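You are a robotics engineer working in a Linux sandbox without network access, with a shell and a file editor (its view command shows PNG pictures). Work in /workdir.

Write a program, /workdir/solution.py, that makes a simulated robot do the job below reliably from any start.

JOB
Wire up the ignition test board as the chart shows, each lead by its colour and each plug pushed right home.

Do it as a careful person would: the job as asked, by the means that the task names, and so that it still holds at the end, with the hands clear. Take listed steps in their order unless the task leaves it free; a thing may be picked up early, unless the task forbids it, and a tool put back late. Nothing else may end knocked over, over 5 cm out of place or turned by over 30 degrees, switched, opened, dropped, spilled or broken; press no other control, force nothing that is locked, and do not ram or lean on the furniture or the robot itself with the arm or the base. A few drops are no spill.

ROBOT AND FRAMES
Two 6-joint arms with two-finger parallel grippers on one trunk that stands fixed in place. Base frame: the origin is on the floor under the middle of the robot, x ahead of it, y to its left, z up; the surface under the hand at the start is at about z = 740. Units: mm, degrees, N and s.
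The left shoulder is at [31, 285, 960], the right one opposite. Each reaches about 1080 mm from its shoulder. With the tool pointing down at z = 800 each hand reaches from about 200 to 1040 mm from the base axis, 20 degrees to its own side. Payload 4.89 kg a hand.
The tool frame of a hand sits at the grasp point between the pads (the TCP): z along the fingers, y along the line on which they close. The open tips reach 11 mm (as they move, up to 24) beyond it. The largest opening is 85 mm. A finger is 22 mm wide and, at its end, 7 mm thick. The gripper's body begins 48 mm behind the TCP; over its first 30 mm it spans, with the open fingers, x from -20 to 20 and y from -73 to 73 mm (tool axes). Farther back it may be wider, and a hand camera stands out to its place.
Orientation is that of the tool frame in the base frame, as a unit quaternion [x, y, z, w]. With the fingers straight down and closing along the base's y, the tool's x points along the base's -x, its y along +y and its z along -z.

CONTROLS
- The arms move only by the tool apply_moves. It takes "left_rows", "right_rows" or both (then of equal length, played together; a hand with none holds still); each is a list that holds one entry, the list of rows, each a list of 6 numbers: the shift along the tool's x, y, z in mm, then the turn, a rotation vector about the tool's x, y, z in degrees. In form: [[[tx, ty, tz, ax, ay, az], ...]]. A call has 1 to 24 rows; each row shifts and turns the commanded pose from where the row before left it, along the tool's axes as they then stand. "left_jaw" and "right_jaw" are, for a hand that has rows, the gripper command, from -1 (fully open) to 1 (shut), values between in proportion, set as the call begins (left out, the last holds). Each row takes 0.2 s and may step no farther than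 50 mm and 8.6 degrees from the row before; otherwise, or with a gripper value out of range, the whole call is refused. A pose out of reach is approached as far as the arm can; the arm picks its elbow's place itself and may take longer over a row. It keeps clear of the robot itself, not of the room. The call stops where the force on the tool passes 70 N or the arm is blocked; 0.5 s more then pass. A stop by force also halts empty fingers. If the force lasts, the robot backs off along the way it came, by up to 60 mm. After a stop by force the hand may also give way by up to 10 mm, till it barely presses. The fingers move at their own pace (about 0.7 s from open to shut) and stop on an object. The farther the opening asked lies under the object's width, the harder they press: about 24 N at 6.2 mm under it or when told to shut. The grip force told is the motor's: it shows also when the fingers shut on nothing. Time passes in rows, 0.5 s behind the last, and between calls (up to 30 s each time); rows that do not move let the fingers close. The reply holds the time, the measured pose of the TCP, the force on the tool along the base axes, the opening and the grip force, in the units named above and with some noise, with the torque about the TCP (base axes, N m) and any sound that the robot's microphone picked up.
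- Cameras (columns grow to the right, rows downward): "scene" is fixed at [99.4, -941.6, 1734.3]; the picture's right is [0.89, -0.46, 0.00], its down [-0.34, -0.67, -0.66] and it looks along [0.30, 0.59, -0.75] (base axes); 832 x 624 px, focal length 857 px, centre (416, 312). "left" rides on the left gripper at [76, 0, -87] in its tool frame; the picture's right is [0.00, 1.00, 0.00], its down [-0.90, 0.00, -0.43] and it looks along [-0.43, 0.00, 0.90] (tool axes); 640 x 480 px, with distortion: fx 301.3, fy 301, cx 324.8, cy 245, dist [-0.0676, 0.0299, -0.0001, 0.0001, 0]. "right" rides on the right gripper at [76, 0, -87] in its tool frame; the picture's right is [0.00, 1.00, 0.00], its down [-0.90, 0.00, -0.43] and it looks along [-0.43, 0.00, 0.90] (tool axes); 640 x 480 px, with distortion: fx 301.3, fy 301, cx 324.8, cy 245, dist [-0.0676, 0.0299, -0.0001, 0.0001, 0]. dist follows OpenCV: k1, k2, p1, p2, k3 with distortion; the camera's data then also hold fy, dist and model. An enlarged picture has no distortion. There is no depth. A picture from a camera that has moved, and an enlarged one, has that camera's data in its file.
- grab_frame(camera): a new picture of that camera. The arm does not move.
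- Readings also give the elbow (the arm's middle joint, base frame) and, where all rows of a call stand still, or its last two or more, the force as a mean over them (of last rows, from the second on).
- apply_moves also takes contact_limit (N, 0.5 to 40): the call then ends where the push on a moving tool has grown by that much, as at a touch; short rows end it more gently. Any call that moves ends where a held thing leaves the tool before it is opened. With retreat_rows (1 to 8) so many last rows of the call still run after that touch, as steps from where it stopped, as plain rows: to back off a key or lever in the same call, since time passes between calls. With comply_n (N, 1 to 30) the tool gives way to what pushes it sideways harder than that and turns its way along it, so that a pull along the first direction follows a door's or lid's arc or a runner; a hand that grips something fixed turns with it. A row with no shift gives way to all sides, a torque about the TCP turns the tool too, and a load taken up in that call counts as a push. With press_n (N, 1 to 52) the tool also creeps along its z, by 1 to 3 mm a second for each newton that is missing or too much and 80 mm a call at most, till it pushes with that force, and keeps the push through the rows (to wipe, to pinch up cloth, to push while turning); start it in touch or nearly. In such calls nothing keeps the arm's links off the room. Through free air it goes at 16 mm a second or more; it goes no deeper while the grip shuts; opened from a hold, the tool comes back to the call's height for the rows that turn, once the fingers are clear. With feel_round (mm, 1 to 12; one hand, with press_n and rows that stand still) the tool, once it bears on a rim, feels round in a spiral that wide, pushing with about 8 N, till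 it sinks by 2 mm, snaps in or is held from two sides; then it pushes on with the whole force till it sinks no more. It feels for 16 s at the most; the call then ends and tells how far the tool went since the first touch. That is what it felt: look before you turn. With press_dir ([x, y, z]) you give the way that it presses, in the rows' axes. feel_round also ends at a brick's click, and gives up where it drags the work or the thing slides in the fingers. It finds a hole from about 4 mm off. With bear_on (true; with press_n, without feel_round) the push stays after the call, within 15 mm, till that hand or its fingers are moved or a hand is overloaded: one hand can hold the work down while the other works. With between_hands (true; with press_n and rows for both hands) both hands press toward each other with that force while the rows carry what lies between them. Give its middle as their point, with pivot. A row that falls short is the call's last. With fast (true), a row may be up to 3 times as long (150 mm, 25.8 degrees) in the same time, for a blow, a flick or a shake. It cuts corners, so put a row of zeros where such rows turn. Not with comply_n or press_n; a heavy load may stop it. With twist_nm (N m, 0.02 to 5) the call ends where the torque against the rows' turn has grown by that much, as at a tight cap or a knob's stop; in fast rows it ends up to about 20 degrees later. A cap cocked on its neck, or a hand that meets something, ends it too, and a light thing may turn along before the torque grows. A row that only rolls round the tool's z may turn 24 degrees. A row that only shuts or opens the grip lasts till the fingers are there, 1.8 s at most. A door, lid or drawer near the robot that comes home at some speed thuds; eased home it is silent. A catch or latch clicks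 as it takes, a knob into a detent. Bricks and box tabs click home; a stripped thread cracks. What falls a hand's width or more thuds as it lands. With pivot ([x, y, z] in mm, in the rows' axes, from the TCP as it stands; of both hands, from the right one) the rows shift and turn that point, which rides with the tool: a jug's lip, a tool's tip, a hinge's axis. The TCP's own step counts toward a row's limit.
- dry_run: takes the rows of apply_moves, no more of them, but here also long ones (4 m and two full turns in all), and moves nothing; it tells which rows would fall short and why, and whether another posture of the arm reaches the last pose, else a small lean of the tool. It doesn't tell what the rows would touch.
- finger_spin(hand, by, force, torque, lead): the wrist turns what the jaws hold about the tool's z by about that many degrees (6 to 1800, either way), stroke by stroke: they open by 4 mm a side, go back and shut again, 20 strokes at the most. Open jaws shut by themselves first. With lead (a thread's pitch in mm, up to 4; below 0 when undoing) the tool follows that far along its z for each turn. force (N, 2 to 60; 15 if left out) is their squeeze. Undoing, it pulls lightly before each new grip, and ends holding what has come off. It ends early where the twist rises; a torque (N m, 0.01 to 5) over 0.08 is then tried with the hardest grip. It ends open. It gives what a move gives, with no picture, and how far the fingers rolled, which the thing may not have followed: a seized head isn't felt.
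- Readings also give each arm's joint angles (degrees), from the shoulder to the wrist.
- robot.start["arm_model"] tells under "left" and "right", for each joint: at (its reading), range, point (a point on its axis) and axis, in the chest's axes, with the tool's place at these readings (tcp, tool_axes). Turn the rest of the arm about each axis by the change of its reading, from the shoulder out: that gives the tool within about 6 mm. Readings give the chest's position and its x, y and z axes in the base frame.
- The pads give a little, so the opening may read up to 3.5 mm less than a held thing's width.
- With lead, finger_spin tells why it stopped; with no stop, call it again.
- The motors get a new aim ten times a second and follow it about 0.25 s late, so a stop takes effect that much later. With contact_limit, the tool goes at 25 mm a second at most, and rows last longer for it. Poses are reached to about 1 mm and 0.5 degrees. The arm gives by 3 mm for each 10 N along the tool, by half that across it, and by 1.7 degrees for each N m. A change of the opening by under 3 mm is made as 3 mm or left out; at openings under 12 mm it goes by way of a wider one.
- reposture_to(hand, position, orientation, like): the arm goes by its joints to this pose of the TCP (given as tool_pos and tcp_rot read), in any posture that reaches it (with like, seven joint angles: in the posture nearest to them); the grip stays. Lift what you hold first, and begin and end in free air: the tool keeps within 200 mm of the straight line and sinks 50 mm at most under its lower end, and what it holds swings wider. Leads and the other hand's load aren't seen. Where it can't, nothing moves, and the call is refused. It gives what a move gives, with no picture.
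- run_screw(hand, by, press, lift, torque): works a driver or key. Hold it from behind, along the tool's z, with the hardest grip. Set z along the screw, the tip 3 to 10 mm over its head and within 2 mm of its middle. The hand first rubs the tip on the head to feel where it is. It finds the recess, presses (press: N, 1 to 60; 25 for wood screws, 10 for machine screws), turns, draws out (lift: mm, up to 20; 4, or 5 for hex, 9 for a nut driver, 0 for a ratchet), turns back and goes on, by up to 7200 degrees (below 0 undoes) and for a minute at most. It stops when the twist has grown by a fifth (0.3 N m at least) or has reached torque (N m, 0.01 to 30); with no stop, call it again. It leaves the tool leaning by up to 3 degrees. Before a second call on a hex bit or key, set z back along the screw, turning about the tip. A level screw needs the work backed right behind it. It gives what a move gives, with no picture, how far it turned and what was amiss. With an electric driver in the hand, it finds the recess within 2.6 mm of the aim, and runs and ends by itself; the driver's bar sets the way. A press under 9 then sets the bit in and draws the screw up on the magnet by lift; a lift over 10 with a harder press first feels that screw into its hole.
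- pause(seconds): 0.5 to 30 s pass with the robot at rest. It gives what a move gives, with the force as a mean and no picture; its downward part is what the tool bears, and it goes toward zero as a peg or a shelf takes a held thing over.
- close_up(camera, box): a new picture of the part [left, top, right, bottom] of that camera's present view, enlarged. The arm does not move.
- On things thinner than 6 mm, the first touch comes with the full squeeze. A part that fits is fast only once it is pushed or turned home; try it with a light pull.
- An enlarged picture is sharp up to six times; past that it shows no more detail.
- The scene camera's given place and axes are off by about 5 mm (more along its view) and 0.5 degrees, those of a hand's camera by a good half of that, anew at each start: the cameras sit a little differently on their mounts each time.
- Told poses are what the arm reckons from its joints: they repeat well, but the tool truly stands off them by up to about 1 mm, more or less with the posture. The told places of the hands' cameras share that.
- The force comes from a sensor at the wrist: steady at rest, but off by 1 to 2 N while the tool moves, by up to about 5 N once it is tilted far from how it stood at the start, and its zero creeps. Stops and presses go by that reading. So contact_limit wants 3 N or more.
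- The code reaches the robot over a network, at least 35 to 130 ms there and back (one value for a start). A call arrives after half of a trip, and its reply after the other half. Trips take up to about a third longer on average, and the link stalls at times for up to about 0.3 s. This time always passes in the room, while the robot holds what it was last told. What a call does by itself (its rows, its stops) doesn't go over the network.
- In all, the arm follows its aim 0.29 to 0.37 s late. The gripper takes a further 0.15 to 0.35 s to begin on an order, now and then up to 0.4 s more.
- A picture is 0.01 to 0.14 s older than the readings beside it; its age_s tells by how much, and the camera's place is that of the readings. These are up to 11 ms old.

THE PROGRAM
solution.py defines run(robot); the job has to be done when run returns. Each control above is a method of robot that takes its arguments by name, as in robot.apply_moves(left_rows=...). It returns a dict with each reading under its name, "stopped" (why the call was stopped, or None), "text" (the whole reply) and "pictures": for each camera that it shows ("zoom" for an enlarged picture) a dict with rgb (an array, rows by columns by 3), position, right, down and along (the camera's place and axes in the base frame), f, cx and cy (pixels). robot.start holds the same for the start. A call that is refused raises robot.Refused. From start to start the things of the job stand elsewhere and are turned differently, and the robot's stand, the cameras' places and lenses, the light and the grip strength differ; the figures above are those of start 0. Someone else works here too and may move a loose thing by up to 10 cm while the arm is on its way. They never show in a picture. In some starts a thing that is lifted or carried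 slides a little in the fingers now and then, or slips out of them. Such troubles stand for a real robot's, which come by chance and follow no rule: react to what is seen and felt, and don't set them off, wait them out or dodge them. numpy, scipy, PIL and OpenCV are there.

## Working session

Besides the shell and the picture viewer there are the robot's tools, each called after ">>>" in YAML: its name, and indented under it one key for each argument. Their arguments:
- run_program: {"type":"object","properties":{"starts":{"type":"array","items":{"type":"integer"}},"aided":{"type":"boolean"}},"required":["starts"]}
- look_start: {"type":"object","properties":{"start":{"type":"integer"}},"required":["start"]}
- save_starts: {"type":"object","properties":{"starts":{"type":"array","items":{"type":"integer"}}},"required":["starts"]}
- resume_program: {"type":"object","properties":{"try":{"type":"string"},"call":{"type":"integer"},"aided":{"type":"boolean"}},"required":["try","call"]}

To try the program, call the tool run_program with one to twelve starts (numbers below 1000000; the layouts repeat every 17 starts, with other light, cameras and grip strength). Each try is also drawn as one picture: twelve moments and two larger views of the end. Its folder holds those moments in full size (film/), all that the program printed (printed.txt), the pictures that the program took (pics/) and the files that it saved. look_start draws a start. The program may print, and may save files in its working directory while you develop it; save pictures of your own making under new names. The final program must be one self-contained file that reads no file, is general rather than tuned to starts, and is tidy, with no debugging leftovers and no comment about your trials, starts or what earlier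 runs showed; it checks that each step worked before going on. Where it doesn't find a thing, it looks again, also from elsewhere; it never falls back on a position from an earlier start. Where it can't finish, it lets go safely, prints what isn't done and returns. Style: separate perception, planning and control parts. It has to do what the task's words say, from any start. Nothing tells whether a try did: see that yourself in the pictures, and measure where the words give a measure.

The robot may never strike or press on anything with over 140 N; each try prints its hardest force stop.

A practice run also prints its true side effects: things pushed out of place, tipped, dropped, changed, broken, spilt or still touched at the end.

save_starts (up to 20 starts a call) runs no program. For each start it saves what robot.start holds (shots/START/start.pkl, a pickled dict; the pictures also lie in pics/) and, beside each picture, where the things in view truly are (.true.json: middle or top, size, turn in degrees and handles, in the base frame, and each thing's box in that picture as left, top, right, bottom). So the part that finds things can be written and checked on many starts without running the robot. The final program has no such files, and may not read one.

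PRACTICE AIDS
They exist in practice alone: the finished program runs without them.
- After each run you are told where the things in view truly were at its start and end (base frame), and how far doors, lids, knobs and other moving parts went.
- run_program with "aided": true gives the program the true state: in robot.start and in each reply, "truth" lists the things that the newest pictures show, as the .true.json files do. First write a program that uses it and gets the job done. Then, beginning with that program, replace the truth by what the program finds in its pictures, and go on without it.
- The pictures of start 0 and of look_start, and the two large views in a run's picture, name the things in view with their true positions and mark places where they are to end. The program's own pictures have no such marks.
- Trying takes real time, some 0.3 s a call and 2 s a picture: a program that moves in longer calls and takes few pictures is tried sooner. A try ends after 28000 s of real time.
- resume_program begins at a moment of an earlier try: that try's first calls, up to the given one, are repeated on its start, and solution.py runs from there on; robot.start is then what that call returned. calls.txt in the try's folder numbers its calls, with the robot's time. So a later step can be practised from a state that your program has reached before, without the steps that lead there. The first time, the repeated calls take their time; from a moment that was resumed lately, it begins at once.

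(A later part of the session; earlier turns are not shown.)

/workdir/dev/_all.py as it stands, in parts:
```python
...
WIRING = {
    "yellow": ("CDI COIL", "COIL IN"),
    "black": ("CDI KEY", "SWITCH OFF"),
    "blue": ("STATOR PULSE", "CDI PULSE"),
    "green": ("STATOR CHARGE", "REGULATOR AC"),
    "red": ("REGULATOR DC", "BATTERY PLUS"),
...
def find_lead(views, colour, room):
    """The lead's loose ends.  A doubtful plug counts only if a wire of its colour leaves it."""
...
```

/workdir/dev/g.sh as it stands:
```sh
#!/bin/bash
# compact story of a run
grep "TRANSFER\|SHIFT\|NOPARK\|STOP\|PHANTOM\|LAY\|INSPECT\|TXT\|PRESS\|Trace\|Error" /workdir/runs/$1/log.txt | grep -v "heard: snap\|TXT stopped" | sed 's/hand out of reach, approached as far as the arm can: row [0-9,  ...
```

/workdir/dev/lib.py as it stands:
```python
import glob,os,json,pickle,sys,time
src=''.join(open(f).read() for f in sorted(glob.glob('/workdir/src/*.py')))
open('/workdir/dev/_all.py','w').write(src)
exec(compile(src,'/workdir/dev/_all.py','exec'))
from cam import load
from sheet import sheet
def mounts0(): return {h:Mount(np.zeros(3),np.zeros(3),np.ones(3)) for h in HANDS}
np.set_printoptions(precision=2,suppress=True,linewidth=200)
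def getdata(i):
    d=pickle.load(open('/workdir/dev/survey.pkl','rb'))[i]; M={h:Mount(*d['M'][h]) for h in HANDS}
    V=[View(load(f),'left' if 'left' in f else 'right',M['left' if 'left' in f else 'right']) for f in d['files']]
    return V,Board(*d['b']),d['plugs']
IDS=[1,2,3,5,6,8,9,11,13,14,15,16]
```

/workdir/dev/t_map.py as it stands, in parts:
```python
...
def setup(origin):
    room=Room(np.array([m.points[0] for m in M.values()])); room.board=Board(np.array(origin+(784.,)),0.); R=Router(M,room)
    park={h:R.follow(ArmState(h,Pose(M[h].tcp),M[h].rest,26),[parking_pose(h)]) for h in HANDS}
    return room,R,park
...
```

>>> run_program:
  starts: [1,2,3,4,6,7,10,12,14,16]
  aided: true

```text
start 1: the program ran to its end; ended at 1658 s after 852 calls; force stops 0; side effects: none; picture: runs/011_start1/film.png
truly, at the start (base frame, mm): yellow lead middle [378.0, 235.0, 743.0]; yellow plug middle [395.0, 394.0, 746.0], turned 174.0 degrees; yellow plug middle [365.0, 77.0, 746.0], turned -5.0 degrees; black lead middle [367.0, 292.0, 743.0]; black plug middle [379.0, 451.0, 746.0], turned -4.0 degrees; black plug middle [356.0, 133.0, 746.0], turned 180.0 degrees; blue lead middle [345.0, 173.0, 742.0]; blue plug middle [371.0, 331.0, 746.0], turned -10.0 degrees; blue plug middle [319.0, 15.0, 746.0], turned 171.0 degrees; green lead middle [399.0, -175.0, 742.0]; green plug middle [392.0, -15.0, 746.0], turned -177.0 degrees; green plug middle [407.0, -334.0, 746.0], turned -177.0 degrees; red lead middle [305.0, -132.0, 742.0]; red plug middle [265.0, 23.0, 746.0], turned -166.0 degrees; red plug middle [344.0, -287.0, 746.0], turned -166.0 degrees; wiring chart middle [726.0, 98.0, 873.0], turned -86.0 degrees
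truly, at the end (base frame, mm): yellow lead middle [448.0, 188.0, 799.0]; yellow plug middle [322.0, 185.0, 746.0], turned -105.0 degrees; yellow plug middle [481.0, 215.0, 791.0], turned -36.0 degrees; black lead middle [438.0, 118.0, 788.0]; black plug middle [333.0, 167.0, 746.0], turned -63.0 degrees; black plug middle [481.0, 60.0, 791.0], turned 172.0 degrees; blue lead middle [497.0, 37.0, 862.0]; blue plug middle [481.0, 135.0, 791.0], turned -3.0 degrees; blue plug middle [481.0, -30.0, 791.0], turned 162.0 degrees; green lead middle [478.0, -78.0, 843.0]; green plug middle [481.0, -160.0, 791.0], turned 25.0 degrees; green plug middle [481.0, -70.0, 791.0], turned 176.0 degrees; red lead middle [485.0, -223.0, 822.0]; red plug middle [481.0, -305.0, 791.0], turned -42.0 degrees; red plug middle [481.0, -200.0, 791.0], turned 168.0 degrees; scrap tray middle [445.0, 675.0, 754.0], turned -90.0 degrees
Not done: no yellow plug in COIL IN; no black plug in CDI KEY
[852 t1658 p274] cpu 199 T 26 S 14 P 2

start 2: the simulator could not run this start; take another

start 3: the program ran to its end; ended at 981 s after 511 calls; force stops 0; side effects: none; picture: runs/011_start3/film.png
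truly, at the start (base frame, mm): yellow lead middle [417.0, 157.0, 742.0]; yellow plug middle [420.0, 317.0, 746.0], turned 179.0 degrees; yellow plug middle [414.0, -3.0, 746.0], turned 179.0 degrees; black lead middle [360.0, 272.0, 742.0]; black plug middle [344.0, 431.0, 746.0], turned -174.0 degrees; black plug middle [376.0, 113.0, 746.0], turned -174.0 degrees; blue lead middle [317.0, 179.0, 742.0]; blue plug middle [287.0, 336.0, 746.0], turned -169.0 degrees; blue plug middle [349.0, 22.0, 746.0], turned -169.0 degrees; green lead middle [424.0, -255.0, 742.0]; green plug middle [412.0, -95.0, 746.0], turned -176.0 degrees; green plug middle [435.0, -415.0, 746.0], turned -176.0 degrees; red lead middle [258.0, -147.0, 742.0]; red plug middle [289.0, 10.0, 746.0], turned 169.0 degrees; red plug middle [228.0, -304.0, 746.0], turned 169.0 degrees; wiring chart middle [735.0, -89.0, 873.0], turned -87.0 degrees
truly, at the end (base frame, mm): yellow lead middle [512.0, 262.0, 871.0]; yellow plug middle [481.0, 300.0, 791.0], turned 35.0 degrees; yellow plug middle [481.0, 215.0, 791.0], turned -178.0 degrees; black lead middle [505.0, 100.0, 868.0]; black plug middle [481.0, 175.0, 791.0], turned 10.0 degrees; black plug middle [481.0, 60.0, 791.0], turned -168.0 degrees; blue lead middle [503.0, 48.0, 864.0]; blue plug middle [481.0, 135.0, 791.0], turned -6.0 degrees; blue plug middle [481.0, -30.0, 791.0], turned -133.0 degrees; green lead middle [508.0, -119.0, 873.0]; green plug middle [481.0, -70.0, 791.0], turned -20.0 degrees; green plug middle [481.0, -160.0, 791.0], turned -179.0 degrees; red lead middle [483.0, -220.0, 827.0]; red plug middle [481.0, -305.0, 791.0], turned -30.0 degrees; red plug middle [481.0, -200.0, 791.0], turned -120.0 degrees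; scrap tray middle [445.0, 675.0, 754.0], turned -90.0 degrees
All five leads are plugged in as the chart shows.
[511 t981 p162] cpu 153 T 10 S 4 P 1

start 4: the program ran to its end; ended at 988 s after 518 calls; force stops 0; side effects: none; picture: runs/011_start4/film.png
truly, at the start (base frame, mm): yellow lead middle [303.0, 44.0, 742.0]; yellow plug middle [338.0, 201.0, 746.0], turned -6.0 degrees; yellow plug middle [252.0, -108.0, 746.0], turned 161.0 degrees; black lead middle [363.0, 102.0, 742.0]; black plug middle [371.0, 261.0, 746.0], turned 179.0 degrees; black plug middle [355.0, -58.0, 746.0], turned 177.0 degrees; blue lead middle [242.0, 178.0, 742.0]; blue plug middle [229.0, 337.0, 746.0], turned -175.0 degrees; blue plug middle [256.0, 18.0, 746.0], turned -175.0 degrees; green lead middle [288.0, -204.0, 742.0]; green plug middle [305.0, -45.0, 746.0], turned 174.0 degrees; green plug middle [271.0, -363.0, 746.0], turned 174.0 degrees; red lead middle [348.0, -267.0, 742.0]; red plug middle [389.0, -112.0, 746.0], turned 165.0 degrees; red plug middle [307.0, -421.0, 746.0], turned 165.0 degrees; wiring chart middle [722.0, -20.0, 873.0], turned -91.0 degrees
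truly, at the end (base frame, mm): yellow lead middle [467.0, 171.0, 819.0]; yellow plug middle [481.0, 165.0, 791.0], turned 5.0 degrees; yellow plug middle [481.0, 250.0, 791.0], turned 171.0 degrees; black lead middle [500.0, 48.0, 869.0]; black plug middle [481.0, 125.0, 791.0], turned 0.0 degrees; black plug middle [481.0, 10.0, 791.0], turned 157.0 degrees; blue lead middle [513.0, -7.0, 846.0]; blue plug middle [481.0, 85.0, 791.0], turned 31.0 degrees; blue plug middle [481.0, -80.0, 791.0], turned -165.0 degrees; green lead middle [493.0, -163.0, 880.0]; green plug middle [481.0, -120.0, 791.0], turned 14.0 degrees; green plug middle [481.0, -210.0, 791.0], turned -120.0 degrees; red lead middle [489.0, -316.0, 807.0]; red plug middle [481.0, -250.0, 791.0], turned -15.0 degrees; red plug middle [481.0, -355.0, 791.0], turned 154.0 degrees; base gasket middle [320.0, -758.0, 760.0], turned -90.0 degrees
All five leads are plugged in as the chart shows.
[518 t988 p174] cpu 150 T 12 S 2 P 0

start 6: the program ran to its end; ended at 1051 s after 548 calls; force stops 0; side effects: none; picture: runs/011_start6/film.png
truly, at the start (base frame, mm): yellow lead middle [313.0, 99.0, 744.0]; yellow plug middle [287.0, 254.0, 746.0], turned -177.0 degrees; yellow plug middle [339.0, -56.0, 746.0], turned 3.0 degrees; black lead middle [348.0, 258.0, 742.0]; black plug middle [323.0, 416.0, 746.0], turned -171.0 degrees; black plug middle [373.0, 100.0, 746.0], turned -171.0 degrees; blue lead middle [287.0, 147.0, 743.0]; blue plug middle [238.0, 297.0, 746.0], turned -167.0 degrees; blue plug middle [368.0, 9.0, 746.0], turned -24.0 degrees; green lead middle [404.0, -276.0, 742.0]; green plug middle [370.0, -120.0, 746.0], turned -167.0 degrees; green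 plug middle [440.0, -432.0, 746.0], turned -167.0 degrees; red lead middle [308.0, -243.0, 742.0]; red plug middle [297.0, -83.0, 746.0], turned -176.0 degrees; red plug middle [319.0, -403.0, 746.0], turned -176.0 degrees; wiring chart middle [752.0, -70.0, 873.0], turned -85.0 degrees
truly, at the end (base frame, mm): yellow lead middle [506.0, 233.0, 861.0]; yellow plug middle [481.0, 300.0, 791.0], turned 40.0 degrees; yellow plug middle [481.0, 215.0, 791.0], turned 140.0 degrees; black lead middle [471.0, 88.0, 825.0]; black plug middle [481.0, 60.0, 791.0], turned -5.0 degrees; black plug middle [481.0, 175.0, 791.0], turned -166.0 degrees; blue lead middle [478.0, 72.0, 824.0]; blue plug middle [481.0, -30.0, 791.0], turned 16.0 degrees; blue plug middle [481.0, 135.0, 791.0], turned -179.0 degrees; green lead middle [508.0, -114.0, 874.0]; green plug middle [481.0, -70.0, 791.0], turned 13.0 degrees; green plug middle [481.0, -160.0, 791.0], turned 177.0 degrees; red lead middle [496.0, -224.0, 825.0]; red plug middle [481.0, -305.0, 791.0], turned -43.0 degrees; red plug middle [481.0, -200.0, 791.0], turned 149.0 degrees; base gasket middle [320.0, -708.0, 760.0], turned -90.0 degrees
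All five leads are plugged in as the chart shows.
[548 t1051 p185] cpu 177 T 13 S 5 P 0

start 7: the program ran to its end; ended at 1095 s after 550 calls; force stops 0; side effects: none; picture: runs/011_start7/film.png
truly, at the start (base frame, mm): yellow lead middle [363.0, 146.0, 742.0]; yellow plug middle [361.0, 306.0, 746.0], turned -179.0 degrees; yellow plug middle [366.0, -14.0, 746.0], turned -179.0 degrees; black lead middle [275.0, 128.0, 742.0]; black plug middle [301.0, 286.0, 746.0], turned 171.0 degrees; black plug middle [249.0, -30.0, 746.0], turned 171.0 degrees; blue lead middle [322.0, 279.0, 742.0]; blue plug middle [349.0, 436.0, 746.0], turned 170.0 degrees; blue plug middle [294.0, 121.0, 746.0], turned 170.0 degrees; green lead middle [406.0, -125.0, 742.0]; green plug middle [409.0, 34.0, 746.0], turned 179.0 degrees; green plug middle [402.0, -285.0, 746.0], turned 179.0 degrees; red lead middle [300.0, -178.0, 742.0]; red plug middle [331.0, -21.0, 746.0], turned 169.0 degrees; red plug middle [268.0, -335.0, 746.0], turned 169.0 degrees; wiring chart middle [747.0, 14.0, 873.0], turned -88.0 degrees
truly, at the end (base frame, mm): yellow lead middle [506.0, 251.0, 874.0]; yellow plug middle [481.0, 300.0, 791.0], turned 19.0 degrees; yellow plug middle [481.0, 215.0, 791.0], turned 176.0 degrees; black lead middle [498.0, 96.0, 867.0]; black plug middle [481.0, 175.0, 791.0], turned 15.0 degrees; black plug middle [481.0, 60.0, 791.0], turned 156.0 degrees; blue lead middle [513.0, 40.0, 848.0]; blue plug middle [481.0, 135.0, 791.0], turned 0.0 degrees; blue plug middle [481.0, -30.0, 791.0], turned -149.0 degrees; green lead middle [487.0, -79.0, 825.0]; green plug middle [481.0, -160.0, 791.0], turned 14.0 degrees; green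 plug middle [481.0, -70.0, 791.0], turned -179.0 degrees; red lead middle [482.0, -219.0, 830.0]; red plug middle [481.0, -305.0, 791.0], turned -41.0 degrees; red plug middle [481.0, -200.0, 791.0], turned -117.0 degrees; scrap tray middle [445.0, 675.0, 754.0], turned -90.0 degrees
All five leads are plugged in as the chart shows.
[550 t1095 p178] cpu 171 T 14 S 4 P 0

start 10: the program ran to its end; ended at 1171 s after 566 calls; force stops 0; side effects: none; picture: runs/011_start10/film.png
truly, at the start (base frame, mm): yellow lead middle [384.0, 238.0, 743.0]; yellow plug middle [400.0, 382.0, 746.0], turned 152.0 degrees; yellow plug middle [394.0, 87.0, 746.0], turned -11.0 degrees; black lead middle [370.0, 290.0, 743.0]; black plug middle [369.0, 449.0, 746.0], turned -2.0 degrees; black plug middle [367.0, 132.0, 746.0], turned 177.0 degrees; blue lead middle [347.0, 77.0, 742.0]; blue plug middle [356.0, 236.0, 746.0], turned 178.0 degrees; blue plug middle [338.0, -83.0, 746.0], turned 177.0 degrees; green lead middle [301.0, -159.0, 744.0]; green plug middle [232.0, -16.0, 746.0], turned 25.0 degrees; green plug middle [370.0, -303.0, 746.0], turned -153.0 degrees; red lead middle [359.0, -322.0, 742.0]; red plug middle [352.0, -162.0, 746.0], turned 2.0 degrees; red plug middle [364.0, -481.0, 746.0], turned -178.0 degrees; wiring chart middle [743.0, 39.0, 873.0], turned -87.0 degrees
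truly, at the end (base frame, mm): yellow lead middle [513.0, 262.0, 870.0]; yellow plug middle [481.0, 300.0, 791.0], turned 29.0 degrees; yellow plug middle [481.0, 215.0, 791.0], turned -173.0 degrees; black lead middle [480.0, 140.0, 818.0]; black plug middle [481.0, 175.0, 792.0], turned 32.0 degrees; black plug middle [481.0, 60.0, 791.0], turned 169.0 degrees; blue lead middle [485.0, 74.0, 833.0]; blue plug middle [481.0, -30.0, 791.0], turned -16.0 degrees; blue plug middle [481.0, 135.0, 791.0], turned -178.0 degrees; green lead middle [487.0, -152.0, 819.0]; green plug middle [481.0, -160.0, 791.0], turned 13.0 degrees; green plug middle [481.0, -70.0, 791.0], turned -165.0 degrees; red lead middle [501.0, -249.0, 867.0]; red plug middle [481.0, -305.0, 791.0], turned -34.0 degrees; red plug middle [481.0, -200.0, 791.0], turned -107.0 degrees; scrap tray middle [445.0, 675.0, 754.0], turned -90.0 degrees
All five leads are plugged in as the chart shows.
[566 t1171 p186] cpu 162 T 13 S 7 P 0

start 12: the program ran to its end; ended at 838 s after 451 calls; force stops 0; side effects: none; picture: runs/011_start12/film.png
truly, at the start (base frame, mm): yellow lead middle [431.0, 111.0, 742.0]; yellow plug middle [436.0, 271.0, 746.0], turned 178.0 degrees; yellow plug middle [427.0, -49.0, 746.0], turned 178.0 degrees; black lead middle [434.0, 180.0, 748.0]; black plug middle [458.0, 338.0, 746.0], turned -4.0 degrees; black plug middle [380.0, 33.0, 747.0], turned -159.0 degrees; blue lead middle [383.0, 220.0, 742.0]; blue plug middle [366.0, 379.0, 746.0], turned 6.0 degrees; blue plug middle [398.0, 60.0, 746.0], turned -174.0 degrees; green lead middle [457.0, -222.0, 742.0]; green plug middle [489.0, -65.0, 746.0], turned 169.0 degrees;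 green plug middle [426.0, -379.0, 746.0], turned 169.0 degrees; red lead middle [355.0, -181.0, 742.0]; red plug middle [366.0, -22.0, 746.0], turned 176.0 degrees; red plug middle [345.0, -341.0, 746.0], turned 176.0 degrees; wiring chart middle [874.0, -34.0, 873.0], turned -90.0 degrees
truly, at the end (base frame, mm): yellow lead middle [607.0, 254.0, 874.0]; yellow plug middle [581.0, 300.0, 791.0], turned -20.0 degrees; black lead middle [584.0, 150.0, 818.0]; black plug middle [581.0, 60.0, 791.0], turned 14.0 degrees; black plug middle [581.0, 175.0, 791.0], turned 168.0 degrees; blue lead middle [604.0, 39.0, 858.0]; blue plug middle [581.0, 135.0, 791.0], turned 3.0 degrees; blue plug middle [581.0, -30.0, 791.0], turned -179.0 degrees; green lead middle [600.0, -141.0, 866.0]; green plug middle [581.0, -70.0, 791.0], turned -2.0 degrees; green plug middle [581.0, -160.0, 791.0], turned 135.0 degrees; red lead middle [593.0, -277.0, 869.0]; red plug middle [581.0, -200.0, 791.0], turned -1.0 degrees; red plug middle [581.0, -305.0, 791.0], turned 158.0 degrees; base gasket middle [420.0, -708.0, 760.0], turned -90.0 degrees; scrap tray middle [545.0, 675.0, 754.0], turned -90.0 degrees
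All five leads are plugged in as the chart shows.
[451 t838 p154] cpu 149 T 11 S 0 P 0

start 14: the program ran to its end; ended at 1375 s after 695 calls; force stops 0; side effects: none; picture: runs/011_start14/film.png
truly, at the start (base frame, mm): yellow lead middle [423.0, 81.0, 742.0]; yellow plug middle [422.0, 241.0, 746.0], turned -180.0 degrees; yellow plug middle [423.0, -79.0, 746.0], turned -180.0 degrees; black lead middle [324.0, 200.0, 742.0]; black plug middle [290.0, 354.0, 746.0], turned -169.0 degrees; black plug middle [348.0, 45.0, 746.0], turned -179.0 degrees; blue lead middle [323.0, 241.0, 743.0]; blue plug middle [352.0, 398.0, 746.0], turned -10.0 degrees; blue plug middle [296.0, 83.0, 746.0], turned 175.0 degrees; green lead middle [358.0, -209.0, 742.0]; green plug middle [323.0, -53.0, 746.0], turned -167.0 degrees; green plug middle [394.0, -365.0, 746.0], turned -167.0 degrees; red lead middle [417.0, -137.0, 742.0]; red plug middle [416.0, 23.0, 746.0], turned -180.0 degrees; red plug middle [419.0, -296.0, 746.0], turned -180.0 degrees; wiring chart middle [729.0, -67.0, 873.0], turned -96.0 degrees
truly, at the end (base frame, mm): yellow lead middle [503.0, 270.0, 870.0]; yellow plug middle [481.0, 300.0, 791.0], turned 169.0 degrees; yellow plug middle [481.0, 215.0, 791.0], turned -8.0 degrees; black lead middle [455.0, 116.0, 807.0]; black plug middle [481.0, 175.0, 791.0], turned 8.0 degrees; black plug middle [481.0, 60.0, 792.0], turned -72.0 degrees; blue lead middle [478.0, 38.0, 865.0]; blue plug middle [481.0, 135.0, 792.0], turned 0.0 degrees; blue plug middle [481.0, -30.0, 791.0], turned -123.0 degrees; green lead middle [510.0, -117.0, 872.0]; green plug middle [481.0, -160.0, 791.0], turned 178.0 degrees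; red lead middle [482.0, -218.0, 833.0]; red plug middle [481.0, -305.0, 791.0], turned 12.0 degrees; red plug middle [481.0, -200.0, 791.0], turned 159.0 degrees; scrap tray middle [445.0, 675.0, 754.0], turned -90.0 degrees; base gasket middle [320.0, -708.0, 760.0], turned -90.0 degrees
All five leads are plugged in as the chart shows.
[695 t1375 p201] cpu 193 T 11 S 16 P 1

start 16: the program did not end by itself; ended at 32 s after 24 calls; force stops 0; side effects: none; picture: runs/011_start16/film.png
truly, at the start (base frame, mm): yellow lead middle [455.0, 134.0, 742.0]; yellow plug middle [457.0, 289.0, 746.0], turned -13.0 degrees; yellow plug middle [455.0, -20.0, 746.0], turned 170.0 degrees; black lead middle [466.0, 229.0, 744.0]; black plug middle [519.0, 380.0, 746.0], turned -17.0 degrees; black plug middle [409.0, 80.0, 746.0], turned 159.0 degrees; blue lead middle [357.0, 209.0, 742.0]; blue plug middle [332.0, 367.0, 746.0], turned -171.0 degrees; blue plug middle [382.0, 51.0, 746.0], turned -171.0 degrees; green lead middle [470.0, -311.0, 742.0]; green plug middle [470.0, -152.0, 746.0], turned -180.0 degrees; green plug middle [471.0, -471.0, 746.0], turned -180.0 degrees; red lead middle [359.0, -304.0, 742.0]; red plug middle [385.0, -146.0, 746.0], turned 171.0 degrees; red plug middle [333.0, -462.0, 746.0], turned 171.0 degrees; wiring chart middle [817.0, -97.0, 873.0], turned -90.0 degrees
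truly, at the end (base frame, mm): yellow lead middle [455.0, 134.0, 742.0]; yellow plug middle [457.0, 289.0, 746.0], turned -13.0 degrees; yellow plug middle [455.0, -20.0, 746.0], turned 170.0 degrees; black lead middle [466.0, 229.0, 744.0]; black plug middle [519.0, 380.0, 746.0], turned -17.0 degrees; black plug middle [409.0, 80.0, 746.0], turned 159.0 degrees; blue lead middle [357.0, 209.0, 742.0]; blue plug middle [332.0, 367.0, 746.0], turned -171.0 degrees; blue plug middle [382.0, 51.0, 746.0], turned -171.0 degrees; green lead middle [470.0, -311.0, 742.0]; green plug middle [470.0, -152.0, 746.0], turned -180.0 degrees; green plug middle [471.0, -471.0, 746.0], turned -180.0 degrees; red lead middle [359.0, -304.0, 742.0]; red plug middle [385.0, -146.0, 746.0], turned 171.0 degrees; red plug middle [333.0, -462.0, 746.0], turned 171.0 degrees; wiring chart middle [817.0, -97.0, 873.0], turned -90.0 degrees
```

```bash
cd /workdir; ls runs/011_start16 runs/011_start2 2>&1 | head -20; cat runs/011_start16/printed.txt | tail -5; tail -3 runs/011_start16/calls.txt; free -m; cat /sys/fs/cgroup/memory.max /sys/fs/cgroup/memory.peak /sys/fs/cgroup/memory.events 2>/dev/null; df -h /workdir | tail -1; du -sh runs; dev/g.sh 011_start1
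```

```text
runs/011_start16:
calls.txt
film
film.png
pics
printed.txt
solution.py

runs/011_start2:
pics
printed.txt
solution.py
22 29.6 s grab_frame
23 31.5 s apply_moves
24 31.6 s grab_frame
               total        used        free      shared  buff/cache   available
Mem:            3984         349        3599          13         261        3635
Swap:              0           0           0
/dev/vda        252G  2.9G   79G   4% /
1.4G	runs
[31 t52 p15] TRANSFER red [ 581. -137.6 6.6] yaw-75 tilt-0 s0.58 REGULATOR DC c0.31 left 45 -15 => True
[70 t195 p27] TRANSFER red [ 355.4 -130.8 6.6] yaw155 tilt0 s0.53 BATTERY PLUS c0.00 right 45 -30 => True
[107 t263 p40] SHIFT blue [ 279.3 -160.8 -19.8] open 25 to [ 339.3 -230. -17.8] yaw82>72 cost0.54
[122 t303 p43] TRANSFER blue [ 46.7 -128.5 6.6] yaw74 tilt0 s0.58 CDI PULSE c0.29 left 45 0 => True
[160 t373 p55] TRANSFER blue [ 307.6 -174.2 6.5] yaw-158 tilt-0 s0.61 STATOR PULSE c0.00 right 45 0 => True
[198 t445 p67] SHIFT green [321.1 -89.6 -19.8] open 25 to [ 291.1 -158. -17.8] yaw-88>-76 cost0.39
[212 t478 p70] TRANSFER green [588.9 -79.9 6.6] yaw-73 tilt0 s0.54 STATOR CHARGE c0.18 right 45 0 => True
[248 t546 p82] TRANSFER green [ 274.6 -153.6 6.6] yaw179 tilt0 s0.57 REGULATOR AC c0.00 right 45 0 => True
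[283 t607 p94] SHIFT black [ 132.2 -121.1 -19.8] open 16 to [ 193.1 -173.8 -17.8] yaw80>71 cost0.53
[300 t644 p99] SHIFT yellow [ 218.4 -115.9 -19.8] open 25 to [ 278.4 -206. -17.8] yaw84>72 cost0.65
[314 t680 p102] SHIFT black [ 206. -166.8 -15.4] open 16 to [ 260.7 -183.7 -13.4] yaw78>89 cost0.67
[330 t712 p107] TRANSFER black [ 28.4 -135.1 6.6] yaw88 tilt0 s0.49 CDI KEY c1.89 right 45 0 => False
[348 t748 p114] TRANSFER black [ 28.5 -135.4 6.7] yaw88 tilt1 s0.50 CDI KEY c1.89 right 45 0 => False
[366 t784 p121] TRANSFER black [ 28.7 -136. 6.6] yaw86 tilt0 s0.49 CDI KEY c1.89 right 45 0 => False
[382 t820 p126] SHIFT yellow [ 274.3 -203. -16.3] open 16 to [ 330.8 -209.8 -14.5] yaw66>74 cost0.86
[413 t894 p133] TRANSFER yellow [ 196.9 -171.5 6.9] yaw-107 tilt2 s0.36 COIL IN c1.32 left 45 30 => False
[430 t924 p139] TRANSFER yellow [ 443. -233.5 8.9] yaw-108 tilt-6 s0.58 COIL IN c2.92 left 45 30 => False
[444 t949 p144] TRANSFER yellow [ 445.7 -234.4 6.6] yaw-108 tilt0 s0.58 COIL IN c2.92 left 45 30 => False
[460 t974 p151] SHIFT black [ 366.1 -192. -19.8] open 16 to [ 422.4 -191.5 -17.8] yaw66>77 cost0.74
[478 t1015 p156] TRANSFER black [ 493. -217.5 6.6] yaw-105 tilt-0 s0.55 SWITCH OFF c1.82 left 45 0
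[519 t1090 p165] PRESS_DOWN -51.9/-1/o19 -4.0/0/o19 -4.8/3/o7 -4.8/3/o7 -3.7/21/o8 -3.5/26/o8 -3.2/31/o10 -4.6/3/o2 -3.4/0/o2 => True
[530 t1105 p171] SHIFT black [ 212.2 -124.1 -19.8] open 16 to [ 229.4 -136.4 -17.8] yaw-29>-12 cost0.26
[545 t1132 p175] SHIFT black [255.8 -59.2 17.9] open 16 to [297.6 -64.1 19.9] yaw0>-5 cost0.51
[560 t1160 p179] SHIFT black [293. -59.6 19.9] open 16 to [294.4 -62.8 21.8] yaw3>17 cost0.51
[575 t1187 p183] TRANSFER black [ 244.7 -169.3 6.6] yaw177 tilt0 s0.50 CDI KEY c1.60 left 45 0 => False
[590 t1210 p189] TRANSFER black [ 245.4 -169.2 6.7] yaw-179 tilt1 s0.48 CDI KEY c1.60 left 45 0 => False
[605 t1233 p195] TRANSFER black [ 245.5 -169.1 6.6] yaw-178 tilt0 s0.51 CDI KEY c1.60 left 45 0 => False
[620 t1256 p201] TRANSFER black [ 245.5 -169.1 6.6] yaw-177 tilt0 s0.49 CDI KEY c1.60 left 45 0 => False
[635 t1279 p207] TRANSFER black [ 245.6 -169.3 7.3] yaw-178 tilt-3 s0.47 CDI KEY c1.60 left 38 0 => False
[650 t1306 p212] TRANSFER yellow [ 444.7 -194. 6.7] yaw-150 tilt0 s0.46 CDI COIL c1.29 left 45 0 => True
[686 t1371 p224] SHIFT yellow [197.2 -54.1 23.9] open 16 to [112.1 -83.3 23.8] yaw32>68 cost0.48
[700 t1402 p227] SHIFT yellow [190.9 -92.5 -4.3] open 16 to [ 137. -126.4 -6. ] yaw-25>16 cost0.30
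[714 t1430 p230] SHIFT yellow [125.8 -64.4 8. ] open 16 to [ 77.7 -86.3 8.9] yaw11>21 cost0.41
[728 t1458 p233] TRANSFER yellow [ 115.4 -153.1 8.4] yaw174 tilt9 s0.46 COIL IN c0.00 left 45 30 => False
[742 t1480 p238] TRANSFER yellow [ 116.2 -153.5 7.4] yaw171 tilt4 s0.45 COIL IN c1.60 left 45 30 => False
[756 t1502 p243] TRANSFER yellow [ 115.1 -153.6 7.2] yaw175 tilt3 s0.45 COIL IN c1.60 left 45 30 => False
[770 t1523 p248] TRANSFER yellow [ 116.1 -153.8 8.1] yaw173 tilt7 s0.47 COIL IN c1.60 left 45 30 => False
[784 t1544 p253] TRANSFER yellow [ 116.7 -153.9 7.4] yaw171 tilt4 s0.48 COIL IN c1.60 left 45 30 => False
[798 t1565 p258] TRANSFER yellow [84.1 10.3 52. ] yaw7 tilt-4 s0.45 COIL IN c0.00 left 45 45 => False
[811 t1591 p263] TRANSFER yellow [ 117. -154.1 8. ] yaw172 tilt7 s0.47 COIL IN c1.60 left 45 30 => False
[837 t1634 p268] PRESS_DOWN -51.2/0/o20 -4.0/-0/o20 -4.0/-0/o7 -4.0/-0/o7 1.1/10/o7* 1.2/15/o7 1.3/20/o7 1.4/26/o7 0.8/2/o7 2
[851 t1655 p274] INSPECT []
```

```bash
cd /workdir; dmesg 2>/dev/null | grep -i "oom\|killed" | tail -3; awk -F'[[ ]' '$2>=330 && $2<=346 || $2>=413 && $2<=446 || $2>=575 && $2<=588 || $2>=728&&$2<=742' runs/011_start1/log.txt | grep -v "old \|nogo" | cut -c1-170; cd dev; /usr/bin/time -v python - <<'E' 2>&1 | grep "Maximum res"
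from t_map import *
V,b,P=getdata(1); room,R,park=setup(tuple(b.origin[:2])); room.board=b
for c in WIRING: find_lead(V,c,room)
E
```

```text
[330 t712 p107]   track black [268.4 -23.5 746.1] yaw-117 tilt0 s0.74 d [ 0.4 -0.4 -0. ]  err[0.7 1.1 0. ] truetilt0
[330 t712 p107] TRANSFER black [  28.4 -135.1    6.6] yaw88 tilt0 s0.49 CDI KEY c1.89 right 45 0
[333 t725 p108]   track black [347.5 270.6 746. ] yaw90 tilt0 s0.71 d [ 1.3 -1.3 -0. ]  err[ 0.6 -0.4 -0. ] truetilt0
[335 t728 p109]   track black [347.1 270.5 746. ] yaw89 tilt0 s0.67 d [-0.4 -0.  -0. ]  err[ 0.2 -0.5 -0.1] truetilt0
[337 t731 p109]   pick None open 25.9 grip 0.0 z 776.5
[339 t734 p109] TRANSFER -> False
[339 t734 p109]   stepped {'red': 0, 'blue': 0, 'green': 0, 'black': 1, 'yellow': 0} 134
[346 t748 p112]   ends yellow [ 328.4 -230.2    6.8] yaw-117 tilt1 s0.52 w31 | yellow [  39.4 -121.     7.7] yaw54 tilt6 s0.47 w31 COV
[346 t748 p112]   ends black [  28.5 -135.4    6.7] yaw88 tilt1 s0.50 w24 COV | black [ 323.8 -213.3    6.6] yaw-116 tilt0 s0.50 w29
[413 t894 p133]   track yellow [312.9 111.1 746.6] yaw-110 tilt2 s0.34 d [3.2 7.8 0.2]  err[-22.1 -49.6   0.5] truetilt0
[413 t894 p133] TRANSFER yellow [ 196.9 -171.5    6.9] yaw-107 tilt2 s0.36 COIL IN c1.32 left 45 30
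[415 t902 p134]   track yellow [313.  109.1 746.5] yaw-109 tilt2 s0.33 d [3.3 5.8 0.1]  err[-22.  -51.6   0.3] truetilt0
[417 t904 p135]   track yellow [313.8 111.5 746.5] yaw-110 tilt2 s0.32 d [0.8 2.4 0. ]  err[-21.3 -49.1   0.3] truetilt0
[420 t908 p136]   track yellow [314.3 114.1 746.5] yaw-109 tilt2 s0.34 d [ 0.5  2.6 -0. ]  err[-20.7 -46.6   0.3] truetilt0
[422 t911 p136]   pick None open 2.4 grip 32.4 z 765.9
[424 t915 p136] TRANSFER -> False
[424 t915 p136]   stepped {'red': 0, 'blue': 0, 'green': 0, 'black': 3, 'yellow': 1} 148
[430 t924 p139]   ends yellow [ 443.  -233.5    8.9] yaw-108 tilt-6 s0.58 w31 | yellow [ 148.3 -149.1    6.8] yaw57 tilt1 s0.48 w31 COV
[430 t924 p139]   ends black [ 134.1 -165.1    6.6] yaw94 tilt-0 s0.55 w31 COV | black [ 436.3 -219.     6.8] yaw-107 tilt-1 s0.48 w31
[430 t924 p139] TRANSFER yellow [ 443.  -233.5    8.9] yaw-108 tilt-6 s0.58 COIL IN c2.92 left 45 30
[432 t932 p140]   track yellow [ 247.9 -146.1  748.4] yaw-108 tilt-1 s0.67 d [ 0.4 -3.4  0.1]  err[ 2.  -0.8  2.5] truetilt0
[434 t934 p141]   track yellow [ 248.  -146.2  748.4] yaw-109 tilt0 s0.68 d [ 0.1 -0.2  0. ]  err[ 2.1 -0.9  2.4] truetilt0
[436 t937 p141]   pick None open 26.2 grip 0.5 z 774.7
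[438 t940 p141] TRANSFER -> False
[438 t940 p141]   stepped {'red': 0, 'blue': 0, 'green': 0, 'black': 3, 'yellow': 2} 151
[444 t949 p144]   ends yellow [ 445.7 -234.4    6.6] yaw-108 tilt0 s0.58 w31 | yellow [ 148.6 -149.3    6.8] yaw55 tilt1 s0.49 w31 COV
[444 t949 p144]   ends black [ 134.6 -165.2    6.6] yaw94 tilt0 s0.54 w31 COV | black [ 436.8 -219.4    6.6] yaw-107 tilt-0 s0.45 w31
[444 t949 p144] TRANSFER yellow [ 445.7 -234.4    6.6] yaw-108 tilt0 s0.58 COIL IN c2.92 left 45 30
[446 t957 p145]   track yellow [ 247.6 -146.5  747.6] yaw-108 tilt2 s0.67 d [ 1.  -1.1  1.6]  err[ 1.8 -1.2  1.5] truetilt0
[575 t1187 p183]   track black [311.7  55.5 746. ] yaw177 tilt0 s0.75 d [-0.1 -0.1 -0. ]  err[-0.3 -0.2 -0. ] truetilt0
[575 t1187 p183] TRANSFER black [ 244.7 -169.3    6.6] yaw177 tilt0 s0.50 CDI KEY c1.60 left 45 0
[577 t1193 p184]   track black [310.3  55.3 745.7] yaw177 tilt0 s0.66 d [-1.5 -0.3 -0.3]  err[-1.6 -0.4 -0.3] truetilt0
[579 t1195 p185]   track black [310.3  55.2 745.5] yaw176 tilt0 s0.59 d [-0.1 -0.1 -0.2]  err[-1.7 -0.4 -0.5] truetilt0
[581 t1199 p185]   pick None open 25.5 grip 0.1 z 776.4
[583 t1202 p185] TRANSFER -> False
[583 t1202 p185]   stepped {'red': 0, 'blue': 0, 'green': 0, 'black': 1, 'yellow': 3} 167
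[728 t1458 p233]   ends yellow [ 115.4 -153.1    8.4] yaw174 tilt9 s0.46 w41
[728 t1458 p233]   ends black [498.2  13.4  60.7] yaw-58 tilt22 s0.54 w41
[728 t1458 p233] TRANSFER yellow [ 115.4 -153.1    8.4] yaw174 tilt9 s0.46 COIL IN c0.00 left 45 30
[730 t1464 p234]   track yellow [328.3 184.9 748. ] yaw174 tilt9 s0.80 d [0.2 0.1 0.1]  err[-0.6  0.5  1. ] truetilt3
[732 t1466 p235]   track yellow [328.1 184.9 748. ] yaw174 tilt9 s0.84 d [-0.2  0.   0. ]  err[-0.8  0.6  1. ] truetilt3
[734 t1469 p235]   pick None open 26.2 grip 0.1 z 777.3
[736 t1472 p235] TRANSFER -> False
[736 t1472 p235]   stepped {'red': 0, 'blue': 0, 'green': 0, 'black': 5, 'yellow': 1} 186
[742 t1480 p238]   ends yellow [ 116.2 -153.5    7.4] yaw171 tilt4 s0.45 w41 COV
[742 t1480 p238]   ends black [ 129.9 -142.3    6.6] yaw-151 tilt0 s0.40 w41 COV
[742 t1480 p238] TRANSFER yellow [ 116.2 -153.5    7.4] yaw171 tilt4 s0.45 COIL IN c1.60 left 45 30
```

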